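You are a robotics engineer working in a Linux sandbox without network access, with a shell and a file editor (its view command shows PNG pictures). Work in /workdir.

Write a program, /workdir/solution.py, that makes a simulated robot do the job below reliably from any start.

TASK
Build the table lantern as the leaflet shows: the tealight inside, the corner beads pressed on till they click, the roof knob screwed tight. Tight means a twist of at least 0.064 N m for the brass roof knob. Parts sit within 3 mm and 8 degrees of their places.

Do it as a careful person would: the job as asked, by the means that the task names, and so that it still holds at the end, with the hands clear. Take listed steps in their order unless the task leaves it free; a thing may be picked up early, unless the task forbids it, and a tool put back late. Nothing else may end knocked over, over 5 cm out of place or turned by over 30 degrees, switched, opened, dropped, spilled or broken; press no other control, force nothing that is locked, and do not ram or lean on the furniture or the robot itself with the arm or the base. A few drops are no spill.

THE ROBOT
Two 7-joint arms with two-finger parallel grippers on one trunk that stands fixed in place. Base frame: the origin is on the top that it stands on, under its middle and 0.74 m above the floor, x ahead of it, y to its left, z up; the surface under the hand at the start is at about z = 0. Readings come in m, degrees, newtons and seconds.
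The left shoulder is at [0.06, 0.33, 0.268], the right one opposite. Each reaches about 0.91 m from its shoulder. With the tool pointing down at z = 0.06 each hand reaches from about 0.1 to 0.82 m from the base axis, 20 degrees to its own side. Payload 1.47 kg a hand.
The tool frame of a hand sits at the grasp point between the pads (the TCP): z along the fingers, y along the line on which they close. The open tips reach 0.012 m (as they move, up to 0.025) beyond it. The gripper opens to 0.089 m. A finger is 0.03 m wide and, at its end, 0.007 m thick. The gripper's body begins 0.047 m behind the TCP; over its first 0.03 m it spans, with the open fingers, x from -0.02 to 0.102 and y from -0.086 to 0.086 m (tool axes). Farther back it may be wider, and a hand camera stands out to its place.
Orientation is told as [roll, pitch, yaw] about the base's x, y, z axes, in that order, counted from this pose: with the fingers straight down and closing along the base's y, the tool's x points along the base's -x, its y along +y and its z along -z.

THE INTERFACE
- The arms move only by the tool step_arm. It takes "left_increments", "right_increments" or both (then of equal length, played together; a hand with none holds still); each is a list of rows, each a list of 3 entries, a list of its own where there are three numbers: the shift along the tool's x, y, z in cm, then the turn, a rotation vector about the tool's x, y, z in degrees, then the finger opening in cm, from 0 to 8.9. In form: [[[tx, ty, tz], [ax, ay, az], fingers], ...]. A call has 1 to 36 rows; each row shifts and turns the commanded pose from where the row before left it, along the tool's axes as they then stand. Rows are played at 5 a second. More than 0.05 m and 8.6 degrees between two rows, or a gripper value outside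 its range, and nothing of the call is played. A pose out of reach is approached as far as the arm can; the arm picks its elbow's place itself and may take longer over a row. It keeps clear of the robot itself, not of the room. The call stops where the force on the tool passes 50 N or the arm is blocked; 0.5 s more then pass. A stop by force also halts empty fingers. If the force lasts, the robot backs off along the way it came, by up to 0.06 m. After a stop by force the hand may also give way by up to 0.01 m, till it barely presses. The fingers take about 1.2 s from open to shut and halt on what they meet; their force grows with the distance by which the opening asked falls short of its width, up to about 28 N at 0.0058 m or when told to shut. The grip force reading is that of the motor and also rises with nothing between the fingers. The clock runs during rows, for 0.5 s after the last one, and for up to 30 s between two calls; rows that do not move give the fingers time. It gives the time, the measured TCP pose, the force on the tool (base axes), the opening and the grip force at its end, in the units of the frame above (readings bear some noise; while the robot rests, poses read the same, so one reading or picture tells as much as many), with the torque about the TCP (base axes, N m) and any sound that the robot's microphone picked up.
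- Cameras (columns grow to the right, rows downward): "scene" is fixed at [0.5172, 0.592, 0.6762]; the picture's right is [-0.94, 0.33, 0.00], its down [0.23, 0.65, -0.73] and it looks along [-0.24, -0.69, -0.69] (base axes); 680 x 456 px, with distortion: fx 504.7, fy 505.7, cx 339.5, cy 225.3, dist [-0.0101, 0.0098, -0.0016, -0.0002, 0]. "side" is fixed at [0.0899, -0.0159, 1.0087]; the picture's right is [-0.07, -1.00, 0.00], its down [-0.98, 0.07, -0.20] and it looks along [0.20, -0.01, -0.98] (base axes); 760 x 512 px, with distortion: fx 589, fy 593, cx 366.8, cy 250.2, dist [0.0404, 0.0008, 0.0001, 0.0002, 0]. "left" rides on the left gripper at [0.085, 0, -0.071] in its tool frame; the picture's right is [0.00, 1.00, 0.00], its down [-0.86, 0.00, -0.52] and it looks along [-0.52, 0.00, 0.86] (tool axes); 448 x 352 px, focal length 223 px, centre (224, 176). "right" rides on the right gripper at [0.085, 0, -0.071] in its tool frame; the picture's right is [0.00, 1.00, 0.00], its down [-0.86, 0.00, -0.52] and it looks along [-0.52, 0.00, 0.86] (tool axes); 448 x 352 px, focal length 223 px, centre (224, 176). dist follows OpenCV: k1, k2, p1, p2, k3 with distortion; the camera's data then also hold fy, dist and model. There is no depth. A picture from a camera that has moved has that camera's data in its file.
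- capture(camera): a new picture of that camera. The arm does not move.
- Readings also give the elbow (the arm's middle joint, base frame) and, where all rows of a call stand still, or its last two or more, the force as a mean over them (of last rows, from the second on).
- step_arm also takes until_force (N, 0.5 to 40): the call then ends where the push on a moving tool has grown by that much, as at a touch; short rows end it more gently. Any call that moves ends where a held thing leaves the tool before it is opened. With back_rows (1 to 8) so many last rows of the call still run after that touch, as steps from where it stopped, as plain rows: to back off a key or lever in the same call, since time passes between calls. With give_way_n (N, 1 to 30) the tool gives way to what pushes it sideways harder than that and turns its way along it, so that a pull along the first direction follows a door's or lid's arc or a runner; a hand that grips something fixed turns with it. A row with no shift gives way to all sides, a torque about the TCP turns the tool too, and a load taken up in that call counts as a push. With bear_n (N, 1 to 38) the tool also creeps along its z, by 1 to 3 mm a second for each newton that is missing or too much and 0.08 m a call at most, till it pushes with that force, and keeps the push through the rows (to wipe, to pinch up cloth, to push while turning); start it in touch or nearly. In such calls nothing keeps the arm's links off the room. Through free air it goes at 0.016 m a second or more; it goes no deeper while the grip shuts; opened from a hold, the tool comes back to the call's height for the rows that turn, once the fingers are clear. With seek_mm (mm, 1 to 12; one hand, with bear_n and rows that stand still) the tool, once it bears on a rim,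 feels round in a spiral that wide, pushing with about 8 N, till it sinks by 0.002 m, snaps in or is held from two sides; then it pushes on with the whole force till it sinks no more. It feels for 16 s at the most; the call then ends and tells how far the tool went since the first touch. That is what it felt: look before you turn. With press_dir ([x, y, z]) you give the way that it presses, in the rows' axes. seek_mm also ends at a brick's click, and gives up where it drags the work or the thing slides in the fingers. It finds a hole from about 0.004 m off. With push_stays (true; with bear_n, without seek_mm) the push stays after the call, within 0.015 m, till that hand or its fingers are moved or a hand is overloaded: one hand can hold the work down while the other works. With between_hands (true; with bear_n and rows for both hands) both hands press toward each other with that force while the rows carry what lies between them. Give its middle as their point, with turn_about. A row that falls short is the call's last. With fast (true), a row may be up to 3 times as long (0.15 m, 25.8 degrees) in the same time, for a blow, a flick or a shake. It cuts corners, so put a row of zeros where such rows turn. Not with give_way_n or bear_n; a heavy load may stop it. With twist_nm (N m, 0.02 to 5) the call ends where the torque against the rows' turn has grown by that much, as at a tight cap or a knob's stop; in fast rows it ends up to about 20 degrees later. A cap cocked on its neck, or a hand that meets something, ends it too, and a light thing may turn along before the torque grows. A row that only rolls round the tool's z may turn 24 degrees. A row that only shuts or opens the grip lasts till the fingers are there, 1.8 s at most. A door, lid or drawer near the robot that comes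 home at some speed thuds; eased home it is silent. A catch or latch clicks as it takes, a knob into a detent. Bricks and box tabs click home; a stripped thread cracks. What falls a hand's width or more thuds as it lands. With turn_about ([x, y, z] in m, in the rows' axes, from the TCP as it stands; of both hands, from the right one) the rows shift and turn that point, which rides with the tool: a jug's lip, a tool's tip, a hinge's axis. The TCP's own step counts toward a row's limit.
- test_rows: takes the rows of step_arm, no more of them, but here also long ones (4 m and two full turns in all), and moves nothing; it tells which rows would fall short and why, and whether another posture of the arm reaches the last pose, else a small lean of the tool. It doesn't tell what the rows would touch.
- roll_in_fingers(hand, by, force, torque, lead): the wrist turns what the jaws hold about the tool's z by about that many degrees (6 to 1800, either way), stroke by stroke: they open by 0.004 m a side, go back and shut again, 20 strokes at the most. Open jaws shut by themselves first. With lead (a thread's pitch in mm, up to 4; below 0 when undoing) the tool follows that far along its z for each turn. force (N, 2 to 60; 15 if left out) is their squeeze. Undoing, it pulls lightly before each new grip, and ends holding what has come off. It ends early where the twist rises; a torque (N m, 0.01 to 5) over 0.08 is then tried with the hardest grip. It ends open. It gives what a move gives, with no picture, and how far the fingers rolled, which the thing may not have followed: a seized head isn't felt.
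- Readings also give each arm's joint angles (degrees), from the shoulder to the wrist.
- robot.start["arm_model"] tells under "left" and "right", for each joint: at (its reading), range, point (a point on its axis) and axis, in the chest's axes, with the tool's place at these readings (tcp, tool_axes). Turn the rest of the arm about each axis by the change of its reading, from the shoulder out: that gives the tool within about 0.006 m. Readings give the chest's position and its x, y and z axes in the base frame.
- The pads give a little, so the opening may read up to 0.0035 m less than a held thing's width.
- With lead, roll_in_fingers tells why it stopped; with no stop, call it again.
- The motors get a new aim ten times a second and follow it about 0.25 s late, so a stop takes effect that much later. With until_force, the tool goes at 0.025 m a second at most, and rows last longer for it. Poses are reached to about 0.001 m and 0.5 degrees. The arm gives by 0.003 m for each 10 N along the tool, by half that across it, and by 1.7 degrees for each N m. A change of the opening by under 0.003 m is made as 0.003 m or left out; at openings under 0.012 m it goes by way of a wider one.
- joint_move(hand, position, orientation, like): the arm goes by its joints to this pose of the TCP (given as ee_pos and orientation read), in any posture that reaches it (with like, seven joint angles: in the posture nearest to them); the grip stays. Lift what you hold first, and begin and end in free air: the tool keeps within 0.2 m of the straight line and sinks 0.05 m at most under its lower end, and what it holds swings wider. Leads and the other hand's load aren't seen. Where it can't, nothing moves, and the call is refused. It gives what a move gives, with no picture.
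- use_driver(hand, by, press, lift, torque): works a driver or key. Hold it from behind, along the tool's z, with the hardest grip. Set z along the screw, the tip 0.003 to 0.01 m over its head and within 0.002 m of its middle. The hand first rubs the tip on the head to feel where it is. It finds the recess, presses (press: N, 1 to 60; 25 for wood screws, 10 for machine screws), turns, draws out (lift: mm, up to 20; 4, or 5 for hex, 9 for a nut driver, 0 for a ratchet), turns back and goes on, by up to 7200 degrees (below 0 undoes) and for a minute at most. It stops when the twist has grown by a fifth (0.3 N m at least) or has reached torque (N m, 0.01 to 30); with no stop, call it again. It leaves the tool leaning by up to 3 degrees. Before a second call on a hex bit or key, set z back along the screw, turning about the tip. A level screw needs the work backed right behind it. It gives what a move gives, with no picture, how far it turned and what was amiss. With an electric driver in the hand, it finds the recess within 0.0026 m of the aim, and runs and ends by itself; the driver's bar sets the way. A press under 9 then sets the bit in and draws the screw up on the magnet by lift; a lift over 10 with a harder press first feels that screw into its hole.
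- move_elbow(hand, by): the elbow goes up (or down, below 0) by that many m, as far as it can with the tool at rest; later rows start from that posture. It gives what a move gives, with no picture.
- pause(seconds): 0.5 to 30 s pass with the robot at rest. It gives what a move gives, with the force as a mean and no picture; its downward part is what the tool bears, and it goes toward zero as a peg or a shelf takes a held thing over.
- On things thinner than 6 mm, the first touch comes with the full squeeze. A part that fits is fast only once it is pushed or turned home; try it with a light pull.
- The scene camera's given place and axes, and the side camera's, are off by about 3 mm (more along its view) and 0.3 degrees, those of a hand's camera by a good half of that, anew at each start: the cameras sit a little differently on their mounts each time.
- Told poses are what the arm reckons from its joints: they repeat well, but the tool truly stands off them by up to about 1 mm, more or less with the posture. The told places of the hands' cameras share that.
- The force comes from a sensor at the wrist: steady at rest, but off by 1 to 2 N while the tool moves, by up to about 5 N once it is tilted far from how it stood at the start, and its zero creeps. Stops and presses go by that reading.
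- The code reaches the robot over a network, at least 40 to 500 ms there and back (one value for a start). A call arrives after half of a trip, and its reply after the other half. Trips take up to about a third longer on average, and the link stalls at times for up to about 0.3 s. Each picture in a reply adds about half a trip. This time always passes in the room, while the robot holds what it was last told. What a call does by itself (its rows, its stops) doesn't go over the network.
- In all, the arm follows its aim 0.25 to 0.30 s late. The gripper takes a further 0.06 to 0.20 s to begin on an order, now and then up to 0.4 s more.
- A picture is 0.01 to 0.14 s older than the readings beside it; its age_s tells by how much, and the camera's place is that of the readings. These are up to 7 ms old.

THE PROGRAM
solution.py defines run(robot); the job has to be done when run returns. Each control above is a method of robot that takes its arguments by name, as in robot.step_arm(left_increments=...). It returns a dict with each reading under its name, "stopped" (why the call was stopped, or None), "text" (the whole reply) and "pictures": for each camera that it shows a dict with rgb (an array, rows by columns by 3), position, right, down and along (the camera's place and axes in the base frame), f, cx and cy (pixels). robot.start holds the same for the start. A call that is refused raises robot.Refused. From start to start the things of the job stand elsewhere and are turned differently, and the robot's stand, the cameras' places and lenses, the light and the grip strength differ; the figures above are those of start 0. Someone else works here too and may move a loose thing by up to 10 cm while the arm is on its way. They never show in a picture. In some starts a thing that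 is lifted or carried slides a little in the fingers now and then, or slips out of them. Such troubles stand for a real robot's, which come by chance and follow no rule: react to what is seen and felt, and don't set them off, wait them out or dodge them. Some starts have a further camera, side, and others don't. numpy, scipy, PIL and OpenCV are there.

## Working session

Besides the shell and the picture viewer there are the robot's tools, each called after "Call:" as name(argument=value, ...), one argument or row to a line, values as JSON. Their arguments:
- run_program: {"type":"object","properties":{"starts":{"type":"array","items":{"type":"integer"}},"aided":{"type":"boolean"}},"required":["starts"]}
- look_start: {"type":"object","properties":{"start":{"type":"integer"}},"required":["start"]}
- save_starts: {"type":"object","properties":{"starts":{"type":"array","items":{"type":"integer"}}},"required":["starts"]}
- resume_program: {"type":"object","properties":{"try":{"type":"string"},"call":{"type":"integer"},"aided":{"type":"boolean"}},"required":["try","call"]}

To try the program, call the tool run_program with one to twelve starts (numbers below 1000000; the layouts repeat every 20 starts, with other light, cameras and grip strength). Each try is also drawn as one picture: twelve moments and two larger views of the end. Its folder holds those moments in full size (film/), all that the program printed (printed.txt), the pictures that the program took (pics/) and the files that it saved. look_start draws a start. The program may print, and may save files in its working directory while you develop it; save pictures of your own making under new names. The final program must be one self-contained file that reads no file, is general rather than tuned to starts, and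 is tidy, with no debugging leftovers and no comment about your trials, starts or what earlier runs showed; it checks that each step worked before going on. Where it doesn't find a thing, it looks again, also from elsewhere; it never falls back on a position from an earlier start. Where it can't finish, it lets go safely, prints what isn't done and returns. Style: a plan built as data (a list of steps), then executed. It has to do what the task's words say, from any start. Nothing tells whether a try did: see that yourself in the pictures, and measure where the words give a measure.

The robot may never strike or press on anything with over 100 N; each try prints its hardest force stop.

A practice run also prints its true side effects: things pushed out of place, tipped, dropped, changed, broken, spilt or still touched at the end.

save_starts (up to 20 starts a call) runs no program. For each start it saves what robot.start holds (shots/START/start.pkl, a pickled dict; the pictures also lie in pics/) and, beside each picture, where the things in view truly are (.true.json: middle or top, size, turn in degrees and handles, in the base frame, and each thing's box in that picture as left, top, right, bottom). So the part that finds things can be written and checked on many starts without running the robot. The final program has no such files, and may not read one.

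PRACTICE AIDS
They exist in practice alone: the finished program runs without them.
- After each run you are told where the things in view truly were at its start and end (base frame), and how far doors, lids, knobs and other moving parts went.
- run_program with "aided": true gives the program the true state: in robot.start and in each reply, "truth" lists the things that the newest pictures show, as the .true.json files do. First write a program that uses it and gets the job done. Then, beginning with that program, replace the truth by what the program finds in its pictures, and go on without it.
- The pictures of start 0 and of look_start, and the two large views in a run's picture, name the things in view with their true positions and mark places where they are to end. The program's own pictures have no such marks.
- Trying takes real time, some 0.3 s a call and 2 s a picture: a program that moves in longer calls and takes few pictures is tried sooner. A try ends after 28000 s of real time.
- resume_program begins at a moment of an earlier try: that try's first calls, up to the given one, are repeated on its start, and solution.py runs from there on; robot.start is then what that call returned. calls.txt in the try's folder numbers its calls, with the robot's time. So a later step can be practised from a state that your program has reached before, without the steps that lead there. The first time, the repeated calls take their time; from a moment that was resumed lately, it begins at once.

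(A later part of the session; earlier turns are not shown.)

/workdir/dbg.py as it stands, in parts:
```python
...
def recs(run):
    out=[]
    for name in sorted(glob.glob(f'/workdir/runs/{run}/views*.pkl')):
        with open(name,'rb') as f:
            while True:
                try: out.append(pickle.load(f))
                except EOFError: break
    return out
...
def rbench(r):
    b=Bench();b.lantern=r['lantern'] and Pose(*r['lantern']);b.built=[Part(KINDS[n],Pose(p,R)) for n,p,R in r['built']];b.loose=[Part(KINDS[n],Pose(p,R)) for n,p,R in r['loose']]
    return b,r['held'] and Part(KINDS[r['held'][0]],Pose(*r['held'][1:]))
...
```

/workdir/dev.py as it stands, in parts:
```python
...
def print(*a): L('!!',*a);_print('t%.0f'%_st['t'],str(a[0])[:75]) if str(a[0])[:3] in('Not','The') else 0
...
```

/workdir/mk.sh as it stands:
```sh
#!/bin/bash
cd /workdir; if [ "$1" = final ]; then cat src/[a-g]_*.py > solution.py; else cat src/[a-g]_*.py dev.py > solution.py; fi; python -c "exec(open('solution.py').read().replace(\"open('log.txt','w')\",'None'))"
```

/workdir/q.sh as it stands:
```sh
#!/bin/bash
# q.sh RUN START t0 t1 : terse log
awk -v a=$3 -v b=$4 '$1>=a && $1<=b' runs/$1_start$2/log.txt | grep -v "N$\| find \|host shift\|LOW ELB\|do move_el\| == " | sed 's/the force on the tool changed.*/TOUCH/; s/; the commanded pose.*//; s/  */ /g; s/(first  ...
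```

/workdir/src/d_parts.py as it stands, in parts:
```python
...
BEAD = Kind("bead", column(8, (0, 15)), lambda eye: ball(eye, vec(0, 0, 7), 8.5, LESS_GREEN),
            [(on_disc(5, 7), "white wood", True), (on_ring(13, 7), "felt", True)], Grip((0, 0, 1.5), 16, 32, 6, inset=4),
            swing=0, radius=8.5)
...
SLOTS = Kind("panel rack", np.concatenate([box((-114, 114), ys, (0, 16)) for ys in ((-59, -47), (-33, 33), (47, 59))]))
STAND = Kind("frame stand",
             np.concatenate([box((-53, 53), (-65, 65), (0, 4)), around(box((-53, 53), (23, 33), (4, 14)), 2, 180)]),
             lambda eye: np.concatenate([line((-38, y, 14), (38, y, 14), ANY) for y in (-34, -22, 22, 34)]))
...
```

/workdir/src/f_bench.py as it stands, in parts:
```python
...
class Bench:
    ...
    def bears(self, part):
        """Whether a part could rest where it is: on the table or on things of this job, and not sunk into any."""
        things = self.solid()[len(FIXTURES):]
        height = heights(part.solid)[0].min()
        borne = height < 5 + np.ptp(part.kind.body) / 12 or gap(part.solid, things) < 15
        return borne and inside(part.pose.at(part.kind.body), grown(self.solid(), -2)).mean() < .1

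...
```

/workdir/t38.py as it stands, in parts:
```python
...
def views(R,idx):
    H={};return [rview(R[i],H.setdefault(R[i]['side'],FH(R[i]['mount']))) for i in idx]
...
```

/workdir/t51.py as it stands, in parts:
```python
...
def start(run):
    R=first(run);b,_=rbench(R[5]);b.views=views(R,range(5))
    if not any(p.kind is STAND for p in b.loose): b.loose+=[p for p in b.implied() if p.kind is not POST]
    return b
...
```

```bash
cd /workdir && sed -n 341,680p src/g_job.py
```

```text
    def grasp(self, part, grip, tool):
        """Goes down to a part, takes a last look and shuts the fingers on it."""
        hand, out, by_edges = self.hand, way_out(tool), grip.opening == OPEN
        tool = part.pose @ nearest_hold(part, grip, tool)
        with self.heading_for(tool):
            self.travel(tool.shifted(HOVER * out))
            self.go(tool.shifted(8 * by_edges * out), until_force=GENTLY)
        self.measure(part, hand.look(), doubt=0)
        hold = nearest_hold(part, grip, tool)
        tool = part.pose @ hold
        if by_edges:
            hand.move(tool.shifted(6 * out), tool.shifted(-3 * out), until_force=2.5, shift=2)
        elif not hand.pose.near(tool, 1.3, .8):
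            self.go(tool, until_force=GENTLY)
        hand.move(grip=(grip.width - 6) * by_edges)
        if abs(hand.width - grip.width) > 2:
            raise Missing(part)
        miss = hand.pose.inverse() @ tool
        taken = Pose(miss.p * (1, 0, 1), rot(turn_of(miss.R) * (0, 1, 0))) @ hold.inverse()
        hand.heard = self.hands[1].heard = ""
        hand.held = Load(part.kind, taken, None, grip, taken, grip == part.kind.grip and part.hole is None)

    def let_go(self, back=45 * UP):
        self.hand.held = None
        self.go(grip=self.hand.width + 17)
        self.go(self.hand.aim.shifted(back), until_force=GUARD)

    def hand_over(self, step):
        """Has the other hand take the held part in the grip in which it is fitted; tells whether that can be done."""
        (giver, taker), load = self.hands, self.held
        while True:
            cost, give, take = best_meeting(self.bench, giver, taker, load, self.bench.lantern @ step.seat)
            if cost == np.inf:
                return False
            if not taker.reaches([take]):
                taker.barred.append(take)
            elif self.reaches(give):
                break
        self.travel(give)
        part = Part(load.kind, giver.pose @ load.pose)
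        self.hands.reverse()
        try:
            self.hover(part, load.kind.grip, take)
            self.grasp(part, load.kind.grip, take)
            self.hands.reverse()
        finally:
            self.let_go(-90 * self.hand.aim.R[:, 2])
            self.use(self.hands[1])
        return True

    def lower(self, goal, force=GENTLY):
        """Lowers the held part till it touches; gives how far it then is above where the goal puts it."""
        self.hand.move(goal.shifted(-12 * UP), until_force=force, shift=4.5)
        self.check_grip()
        return self.hand.pose.p[2] - goal.p[2]

    def seating(self, step):
        """The tool's pose that brings the held part to its seat, or None."""
        bench, held = self.bench, self.held
        cost, goal = best_seating(self.hand, held.kind, held.pose.inverse(), bench.lantern @ step.seat, bench.solid())
        return goal if cost < np.inf and held.ready else None

    def set_down(self, spot):
        """Puts the held part down at a pose."""
        self.travel((spot @ self.held.pose.inverse()).shifted(30 * UP))
        self.measure_held(self.hand.look())
        goal = spot @ self.held.pose.inverse()
        self.travel(goal.shifted(15 * UP))
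        self.lower(goal)
        self.bench.loose.append(Part(self.held.kind, spot))
        self.let_go()

    def put_aside(self, step):
        """Puts the held part where it can be taken up again for its step; a panel goes back into its slot."""
        bench, held, stance, options = self.bench, self.held, Pose(), []
        lying = held.grip in held.kind.spares
        if held.kind.motif and not lying:
            _, tool = best_seating(self.hand, held.kind, held.pose.inverse(), bench.homes[held.kind], bench.solid())
            return self.set_down(tool @ held.pose)
        if lying:
            stance = min((held.kind.turned(Pose(-held.kind.middle), turn) for turn in on_ring(90, 0, 4)),
                         key=lambda pose: tilt_of(pose @ held.pose.inverse()))
        body = stance.at(held.kind.body)
        stance, radius = stance.shifted((1.5 - body[:, 2].min()) * UP), np.linalg.norm(body[:, :2], axis=1).max()
        hold = (stance @ held.pose.inverse()).shifted(held.grip.under * UP)
        for spot, room in bench.free_spots()[:150:3]:
            cost, there = least((effort(self.hand, there @ hold, held.grip.opening, bench.solid()), there @ stance)
                                for there in twins(BEAD, Pose(spot)))
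            if room > min(radius + 12, 55) and cost < 30 and len(options) < 5 and self.reaches(there @ held.pose.inverse()):
                way = (best_relay if lying else best_carry)(bench, self.hands, Part(held.kind, there), bench.lantern @ step.seat)
                options.append((cost + min(way[0], 600), there))
        if not options:
            raise GiveUp(f"there is no room to put the {held.kind.name} down")
        self.set_down(least(options)[1])

    def bring(self, step):
        """Gets the step's part into its seat, by way of the other hand or the table if need be."""
        for _ in range(5):
            if not (self.held or self.take(step)):
                return
            while goal := self.seating(step):
                if self.reaches(goal):
                    return self.insert(step, goal)
            held = self.held
            if not (held.grip in held.kind.spares and self.hand_over(step)):
                self.put_aside(step)
                if not held.ready:
                    self.retrieve(step.kind, self.bench.loose.pop().pose.p)
        raise Trouble(f"found no grip on the {step.kind.name} that gets it to its place")

    def line_up(self, step, goal):
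        """Hovers over the seat and measures it and the held part; gives the tool's pose that seats the part."""
        bench, above = self.bench, (step.entry - step.seat.p[2] + 22) * UP
        hosts = [part for part in bench.built if part.kind is step.host and norm((part.pose.p - step.seat.p)[:2]) < 60]
        for _ in range(3):
            self.travel(goal.shifted(above))
            view, planned = self.hand.look(), goal @ self.held.pose
            self.measure_held(view)
            self.measure_lantern([view])
            where = bench.lantern
            if hosts:
                blinds = np.concatenate([grown(bench.solid()[1:], -.6), grown(placed(self.held.solid, view.tool), 1)])
                pose, share = fit(edges_of(hosts, bench.built), where, [view], (.6, .6, .1, 0, 0, .5), (3, 2, 1.5), blinds)
                where = pose if share > .5 else where
            seat = where @ step.seat
            turn = wrap(seat.yaw - planned.yaw, step.kind.symmetry) if step.kind.symmetry else 0
            goal, before = upright(*seat.p, planned.yaw + turn) @ self.held.pose.inverse(), goal
            if effort(self.hand, goal, self.held.grip.opening, bench.solid()) == np.inf:
                raise Trouble(f"the {step.kind.name} has to be turned or taken anew")
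            if goal.near(before, 4, 2):
                break
        return goal

    def insert(self, step, goal):
        """Lowers the held part into its seat; where it lands on a rim, lifts it and tries again."""
        depth = step.entry - step.seat.p[2]
        for nudge in NUDGES:
            goal = self.line_up(step, goal).shifted(rz(self.hand.pose.yaw) @ (*nudge, 0))
            self.go(goal.shifted((depth + 5) * UP), until_force=GUARD)
            left = self.lower(goal)
            if 2 < left < depth - 3:
                left = self.lower(goal, 2 * GENTLY)
            if left <= step.slack:
                return
            self.go(goal.shifted((depth + 22) * UP), until_force=20)
        self.held.ready = False
        raise Trouble(f"the {step.kind.name} does not go in")

    def press(self, part):
        """Presses a bead with the shut fingers until it clicks, with a fresh start where it jams."""
        hand = self.hand
        for nudge in NUDGES[1:5]:
            top = self.bench.lantern.at(part.pose.p + BEAD_HEIGHT * UP)
            goal = tool_down(*(top + (*nudge, tip_reach(0))), hand.aim.yaw)
            self.travel(goal.shifted(25 * UP), grip=0)
            hand.move(goal.shifted(-3 * UP), until_force=GENTLY, shift=4.5)
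            if hand.pose.p[2] < goal.p[2] - 2:
                self.bench.built.remove(part)
                raise Missing(Part(BEAD, self.bench.lantern @ part.pose))
            for force in (12, 20, 29, 38):
                hand.move(rest=8, bear_n=force, give_way_n=2)
                if "snap" in hand.heard or (force > 12 and hand.pose.p[2] > goal.p[2] + 3):
                    break
            hand.move(rest=3, bear_n=1, give_way_n=2)
            hand.move(hand.aim.shifted(30 * UP))
            if "snap" in hand.heard:
                return
            self.measure_lantern([hand.look()])
        raise Trouble("the bead did not click")

    def tighten(self):
        """Turns the knob on in small steps while bearing on it; gives the most twist that it has held."""
        hand = self.hand
        hand.move(grip=KNOB.grip.opening, rest=4)
        idle, most = hand.twist, 0
        hand.move(grip=0)
        for _ in range(10):
            hand.move(hand.aim.nudged((0, 0, 0, 0, 0, 2.5)), rest=4, bear_n=GENTLY)
            most = max(most, hand.twist - idle)
            if most > 1.45 * TIGHT:
                break
        hand.move(grip=KNOB.grip.opening)
        return most

    # ------------------------------------------------ the steps

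    def take_stock(self, step):
        """Finds the base and the laid-out parts."""
        bench = self.bench
        for hand in self.hands:
            hand.move(hand.aim.at_height(LOOKOUT))
        self.use(self.hands[1])
        views = self.survey()
        bench.lantern = (bench.find(BASE, views) or [self.search_stock(BASE)])[0].pose
        bench.lantern = upright(*bench.lantern.p, wrap(bench.lantern.yaw, 90))
        for kind, count in STOCK:
            bench.loose += bench.find(kind, views, count)
        if not any(part.kind is RACK for part in bench.loose):
            bench.loose.append(self.search_stock(RACK))
        bench.loose += list(bench.implied())

    def calibrate(self, step):
        """Learns how each hand's camera is mounted by looking at the base from all round."""
        for hand in list(self.hands):
            self.use(hand)
            views = [self.look_from(hand.over(self.bench.lantern.p, height, wrist))
                     for height, wrist in ((TRAVEL, -135), (ROD_TOP + 45, -45), (TRAVEL, 45), (ROD_TOP + 45, 135))]
            self.measure_lantern(views, mount_spread=1.7)

    def seated(self, step):
        return next((part for part in self.bench.built if part.pose is step.seat), None)

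    def fit_part(self, step):
        if not self.seated(step):
            self.bring(step)
            self.bench.built.append(Part(step.kind, step.seat))
            self.let_go()
            if not step.kind.radius:
                self.check_seat()

    def press_on(self, step):
        self.fit_part(step)
        if "snap" not in self.hand.heard:
            self.measure_lantern([self.hand.look()])
            self.press(self.seated(step))

    def screw_on(self, step):
        """Sets the knob on its stud and turns it until it is tight."""
        self.bring(step)
        hand, self.hand.held = self.hand, None
        for _ in range(6):
            if hand.do("roll_in_fingers", by=720, force=20, torque=.08, lead=.7) and self.tighten() > 1.3 * TIGHT:
                self.bench.built.append(Part(KNOB, step.seat))
                hand.move(hand.aim.shifted(45 * UP))
                return
        raise Trouble("the knob does not get tight")

    def stand_back(self, step):
        self.park()

    # ------------------------------------------------ when a step goes wrong

    def recover(self, step, trouble):
        """Gets the hand clear and finds what has been dropped or moved."""
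        hand, bench = self.hand, self.bench
        lost = trouble.part if isinstance(trouble, Missing) else None
        if self.held and hand.width < self.held.grip.width - 2:
            lost, hand.held = Part(self.held.kind, hand.pose @ self.held.pose), None
        if not self.held:
            hand.move(grip=min(hand.width + 14, OPEN))
        self.rise()
        if lost and lost.kind is BASE:
            self.search_lantern()
        elif lost and not self.held:
            over_seat = lost not in bench.loose and norm((lost.pose.p - bench.lantern.at(step.seat.p))[:2]) < 30
            bench.loose = [part for part in bench.loose if part is not lost]
            self.retrieve(step.kind, lost.pose.p, [step.seat] * over_seat)
        elif isinstance(trouble, Crowded):
            self.make_room(step, trouble.parts)

    def leave_off(self, step):
        """Puts back what the hand holds and draws the hand away."""
        if self.held and self.hand.width > self.held.grip.width - 2:
            self.put_aside(step)
        self.hand.held = None
        self.hand.move(grip=min(self.hand.width + 14, OPEN))
        self.rise()
        self.park()


# ---------------------------------------------------------------- the plan

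@dataclass
class Step:
    """The seat is in the lantern's frame. At entry the part's underside passes the first rim that it can land on,
    and within slack of its seat it is home. The host is the sort of part that it goes into."""
    name: str
    action: Callable
    kind: Kind = None
    seat: Pose = None
    entry: float = 0
    slack: float = 2
    host: Kind = None


STOCK = ((LEAFLET, 1), (RACK, 1), (FRAME, 1), (ROOF, 1), (RED, 1), (GREEN, 1), (BLUE, 1), (YELLOW, 1),
         (DISH, 1), (TEALIGHT, 1), (KNOB, 1), (BEAD, 4))
SIDES = ((BLUE, 0), (GREEN, 270), (YELLOW, 180), (RED, 90))

PLAN = [
    Step("find the parts", Job.take_stock),
    Step("calibrate the hands' cameras", Job.calibrate),
    Step("dish into the base", Job.fit_part, DISH, upright(0, 0, 14), entry=BASE_TOP),
    Step("tealight into the dish", Job.fit_part, TEALIGHT, upright(0, 0, 16), entry=28, slack=4, host=DISH),
    *[Step(f"post {k + 1} onto its rod", Job.fit_part, POST, upright(*corner, 14, 90 * k), entry=ROD_TOP, slack=8)
      for k, corner in enumerate(CORNERS)],
    *[Step(f"{kind.name} between its posts", Job.fit_part, kind, upright(0, 0, 0, turn) @ upright(0, ROD, BASE_TOP),
           entry=POST_TOP, slack=8, host=POST) for kind, turn in SIDES],
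    Step("frame onto the rods", Job.fit_part, FRAME, upright(0, 0, POST_TOP), entry=ROD_TOP),
    *[Step(f"bead {k + 1} pressed on till it clicks", Job.press_on, BEAD, upright(*corner, 123), entry=ROD_TOP, slack=5.5)
      for k, corner in enumerate(CORNERS)],
    Step("roof onto the frame", Job.fit_part, ROOF, upright(0, 0, 116), entry=123, slack=2.5, host=FRAME),
    Step("knob screwed tight", Job.screw_on, KNOB, upright(0, 0, 170.3), entry=174, slack=1.5, host=ROOF),
    Step("hands clear", Job.stand_back),
]
TRIES = 10


def attempt(job, step, failures):
    """Does a step, and again after each trouble; tells whether it is done."""
    trouble = None
    for _ in range(TRIES):
        try:
            if trouble:
                job.recover(step, trouble)
            step.action(job, step)
            return True
        except failures as error:
            print(f"{step.name}: {error}")
            trouble = error
            if isinstance(error, GiveUp):
                break
    return False


def run(robot):
    job, failures = Job(robot), (Trouble, robot.Refused)
    for number, step in enumerate(PLAN):
        if not attempt(job, step, failures):
            print("Not done: " + "; ".join(step.name for step in PLAN[number:]))
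            attempt(job, replace(step, name="let go", action=Job.leave_off), failures)
            return
    print("The lantern is built.")
```

```bash
cd /workdir && cat t51.py; cat dev.py; cat tb.sh qq.sh
```

```text
from t38 import *
def first(run,n=14):
    with open(f'/workdir/runs/{run}/views00.pkl','rb') as f: return [pickle.load(f) for _ in range(n)]
def hand(side):
    h=Hand.__new__(Hand);h.side=side;h.sign=1 if side=='left' else -1;h.shoulder=vec(60,330*h.sign,SHOULDER_Z);h.barred=[];h.joints=[0]*7;return h
H=[hand('right'),hand('left')]
def start(run):
    R=first(run);b,_=rbench(R[5]);b.views=views(R,range(5))
    if not any(p.kind is STAND for p in b.loose): b.loose+=[p for p in b.implied() if p.kind is not POST]
    return b
def step_of(k): return [s for s in PLAN if s.kind is k][0]
def show(o): return 'inf' if o[0]==np.inf else '%.0f %s tilt %.0f z%.0f o%.0f'%(o[0],o[1].side[0],tilt_of(o[3]),o[3].p[2],o[2].opening)
if __name__=='__main__':
 seen=set()
 for d in sorted(glob.glob('runs/040_*')+glob.glob('runs/038_*')):
    n=int(d.split('start')[1])%20
    if n in seen: continue
    seen.add(n);b=start(d[5:]);st=step_of(FRAME)
    b.loose=[p for p in b.loose if p.kind not in (POST,DISH,TEALIGHT) and not p.kind.motif];b.built+=[Part(s.kind,s.seat) for s in PLAN[2:PLAN.index(st)]]
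    print(n,show(best_carry(b,H,[p for p in b.loose if p.kind is FRAME][0],b.lantern@st.seat)),[six(p.pose)[5].round() for p in b.loose if p.kind is SLOTS],end='; ')
 print()
 for run,t,k,vi in (('040_start84',641,RED,range(57,62)),('040_start80',834,BEAD,range(5)),('039_start9',1314,BEAD,range(5))):
    R=recs(run);b,_=rbench([r for r in R if r['t']>t][0]);b.views=views(R,vi);b.loose+=[p for p in start(run).loose if p.kind in(STAND,SLOTS)]
    for p in [p for p in b.loose if p.kind is k]:
        t0=time.time();print(run,p.pose.p,show(best_relay(b,H,p)),'%.1f s'%(time.time()-t0),clearing_shift(b,H,[p],step_of(k).seat) if k is RED else b.bears(p))


# ======== development logging (not part of the final program)
import pickle,time as _time
np.set_printoptions(precision=2,suppress=True,linewidth=200)
_log=open('log.txt','w');_st={'t':0,'n':0,'job':None,'step':''};_print=print
def L(*a): _print('%5.0f'%_st['t'],*a,file=_log,flush=True)
def print(*a): L('!!',*a);_print('t%.0f'%_st['t'],str(a[0])[:75]) if str(a[0])[:3] in('Not','The') else 0
def six(p): return np.r_[p.p,turn_of(rz(-p.yaw)@p.R)[:2],wrap(p.yaw)]
def sixt(p): return np.r_[p.p,turn_of(p.R)]
_read=Hand.read
def read(self,r):
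    _read(self,r);_st['t']=r.get('t',0)
    x=[l for l in r['text'].split('\n') if not l.startswith(('left','right','chest','t:','stops so far')) and l.strip()]
    x=' | '.join(x).replace("the force on the tool changed by as much as was asked; the commanded pose now lies on the row's line, as far along as the tool got",'TOUCH')
    if x and 'TOUCH' not in x[-8:]: L('   text',x[:330])
    if self.elbow[2]<330: L('   LOW ELBOW',self.side,self.elbow)
Hand.read=read
def look(self):
    r=self.robot.capture(camera=self.side);pic=r['pictures'][self.side];job=_st['job']
    rec=dict(pic,side=self.side,tool=(self.pose.p,self.pose.R),width=self.width,mount=self.mount,tag=_st['step'][:14],truth=r.get('truth'),t=_st['t'],
      held=job.held and (job.held.kind.name,job.held.pose.p,job.held.pose.R),lantern=job.bench.lantern and (job.bench.lantern.p,job.bench.lantern.R),
      built=[(p.kind.name,p.pose.p,p.pose.R) for p in job.bench.built],loose=[(p.kind.name,p.pose.p,p.pose.R) for p in job.bench.loose])
    with open('views%02d.pkl'%(_st['n']//60),'ab') as f: pickle.dump(rec,f)
    L('  look',_st['n'],self.side[0],self.pose.p.round(),'yaw %.0f tilt %.0f'%(wrap(self.pose.yaw),tilt_of(self.pose)),'q7 %.0f/%.0f'%(self.joints[6],self.wrist(self.pose)),'elb %.0f'%self.elbow[2],'w %.1f'%self.width);_st['n']+=1
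    return View(self,pic)
Hand.look=look
_fit=fit;_shares=[]
def fit(*a,**k):
    r=_fit(*a,**k);_shares.append(r[1]);return r
def _wrap(cls,name,after):
    f=getattr(cls,name)
    def g(self,*a,**k):
        _shares.clear();before=after(self,None,None,*a,**k);r='FAIL'
        try: r=f(self,*a,**k);return r
        finally: after(self,before if before is not None else 0,r,*a,**k)
    setattr(cls,name,g)
def sh(): return 'share %.2f (first %.2f)'%(max(_shares),_shares[0]) if _shares else ''
def a_measure(s,b,r,part,view,**k):
    if b is None: return part.pose
    L('    part',part.kind.name,six(b.inverse()@part.pose)[[0,1,5]],sh(),r or '')
def a_lantern(s,b,r,*a,**k):
    if b is None: return s.bench.lantern
    L('    lantern',six(s.bench.lantern),sh(),s.hand.mount if k else '',r or '')
def a_held(s,b,r,*a,**k):
    if b is None: return s.held.pose
    P=Pose((0,0,18));L('    held',sixt(P.inverse()@s.held.pose@b.inverse()@P),sh(),r or '')
def a_lower(s,b,r,goal,*a,**k):
    if b is None: return 1
    L('    lower',r if r=='FAIL' else round(r,1),'off',(s.hand.pose.p-goal.p)[:2],'F',s.hand.reply[s.hand.side+'_force'],a,'stop' if s.hand.reply['stopped'] else 'free')
def a_find(s,b,r,kind,*a,**k):
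    if b is None: return 1
    L('    find',kind.name,r if r=='FAIL' else [six(p.pose)[[0,1,5]].round().tolist() for p in r])
def a_line(s,b,r,step,goal):
    if b is None: return 1
    if r!='FAIL': L('    host shift',(s.bench.lantern@step.seat).inverse().at((r@s.held.pose).p),sh() and _shares[-1])
_wrap(Job,'measure',a_measure);_wrap(Job,'measure_lantern',a_lantern);_wrap(Job,'measure_held',a_held);_wrap(Job,'lower',a_lower);_wrap(Bench,'find',a_find);_wrap(Job,'line_up',a_line)
for _s in PLAN:
    def _a(job,step,f=_s.action):
        _st['job'],_st['step']=job,step.name;L('==',step.name);return f(job,step)
    _s.action=_a
_reaches=Hand.reaches
def reaches(self,way):
    r=_reaches(self,way)
    if not r: L('    barred',self.side,way[-1].p.round(),'yaw %.0f tilt %.0f'%(wrap(way[-1].yaw),tilt_of(way[-1])))
    return r
Hand.reaches=reaches
def lie(p): return p if p is None or isinstance(p,str) else '%s c%s lean %.0f z%s y%s %s'%(p.kind.name,p.pose.at(p.kind.middle).round(1),p.pose.lean,p.pose.R[:,2],p.pose.R[:,1],'' if p.hole is None else 'hole tilt %.0f az %.0f'%(np.degrees(np.arccos(-p.hole[2])),heading(p.hole)))
def a_locate(s,b,r,kind,views,*a,**k):
    if b is None: return _time.process_time()
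    L('    locate',len(views),lie(r),sh(),'cpu %.1f'%(_time.process_time()-b))
def a_choose(s,b,r,step,parts):
    if b is None: return _time.process_time()
    L('    choose',r if r=='FAIL' else (s.hand.side[0],lie(r[0]),'tilt %.0f/%.0f w%.0f'%(tilt_of(r[0].pose@r[2]),tilt_of(r[2]),r[1].width)),'cpu %.1f'%(_time.process_time()-b))
def a_down(s,b,r,spot):
    if b is None: return 1
    L('    set_down',six(spot),r or '')
_wrap(Bench,'locate',a_locate);_wrap(Job,'choose',a_choose);_wrap(Job,'set_down',a_down)
def a_seat(s,b,r):
    if b is None: return 1
    L('    seat',np.array(_shares),r or '')
def a_room(s,b,r,step,parts):
    if b is None: return s.bench.lantern
    L('    room',six(b),'->',six(s.bench.lantern),r or '')
_wrap(Job,'check_seat',a_seat);_wrap(Job,'make_room',a_room)
_do=Hand.do
def do(self,c,**k):
    r=_do(self,c,**k);L('    do',c,self.pose.p,'w %.1f'%self.width);return r
Hand.do=do
_move=Hand.move
def move(self,*a,**k):
    a0=self.aim;w0=self.width
    r=_move(self,*a,**k)
    with open('moves.pkl','ab') as f: pickle.dump(dict(t=_st['t'],side=self.side,a0=(a0.p,a0.R),goal=a and (a[-1].p,a[-1].R),pose=(self.pose.p,self.pose.R),stopped=r,k=k,F=self.reply[self.side+'_force'],T=self.reply[self.side+'_ft_torque'],w=self.width,G=self.reply[self.side+'_grip_force'],q=self.joints,elb=self.elbow,held=_st['job'].held and _st['job'].held.kind.name),f)
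    if k.get('shift')==4: L('    stroke',a0.p[2].round(1),self.pose.p,'STOP' if r else '',self.reply[self.side+'_force'])
    if 'bear_n' in k: L('    bear',k['bear_n'],self.pose.p,'yaw %.1f'%self.pose.yaw,'twist',self.twist,self.reply[self.side+'_force'])
    return r
Hand.move=move
_route=Job.route
def route(self,goal):
    t=_time.process_time();r=_route(self,goal);_st['route']=_st.get('route',0)+_time.process_time()-t;return r
Job.route=route
_run=run
def run(robot):
    t0=_time.time()
    try: _run(robot)
    except Exception as e:
        import traceback;L(traceback.format_exc());_print('CRASH',repr(e)[:200],traceback.extract_tb(e.__traceback__)[-1][1:3]);raise SystemExit(1)
    finally: L('real %.0f s cpu %.0f route %.0f'%(_time.time()-t0,_time.process_time(),_st.get('route',0)))
#!/bin/bash
# tb.sh RUN : troubles per start
for d in runs/$1_start*; do echo -n "${d#runs/*_start}: "; grep '!!' $d/log.txt | grep -v "built\|Not done" | sed 's/ *\([0-9]*\) !! \([a-z]* [a-z0-9]\)[^:]*: /\1 \2: /; s/stopped in row.*asked.*/TOUCH/; s/the //g; s/is not where it was/gone/; s/has left fingers/SLIP/' | cut -c1-50 | head -${2:-9} | tr '\n' ';'; echo; done
#!/bin/bash
# qq.sh RUN START t0 t1 : very terse
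./q.sh $1 $2 $3 $4 | grep -v "lantern \[\| part \|seat \[\|held \[" | sed 's/#[0-9]* //g; s/ y\[[^]]*\]//; s/ panel//; s/ off .*//; s/text stops so far[^|]*| //; s/\(\.[0-9]\)[0-9] /\1 /g'
```

```bash
cd /workdir && cat > t52.py <<'E'
from t51 import *
for run,t,k,vi in (('040_start80',834,BEAD,range(5)),('039_start9',1314,BEAD,range(5))):
    R=recs(run);b,_=rbench([r for r in R if r['t']>t][0]);b.views=views(R,vi);b.loose+=[p for p in start(run).loose if p.kind in(STAND,SLOTS)]
    for p in [p for p in b.loose if p.kind is k]:
        o=copy.copy(b);o.loose=[q for q in b.loose if q is not p]
        print(run,p.pose.p,o.bears(p))
E
OMP_NUM_THREADS=1 python t52.py; ./mk.sh
```

```text
040_start80 [266.78 173.1    6.43] True
039_start9 [-53.75 335.42  -0.06] False
039_start9 [217.26 200.73   6.37] True
```

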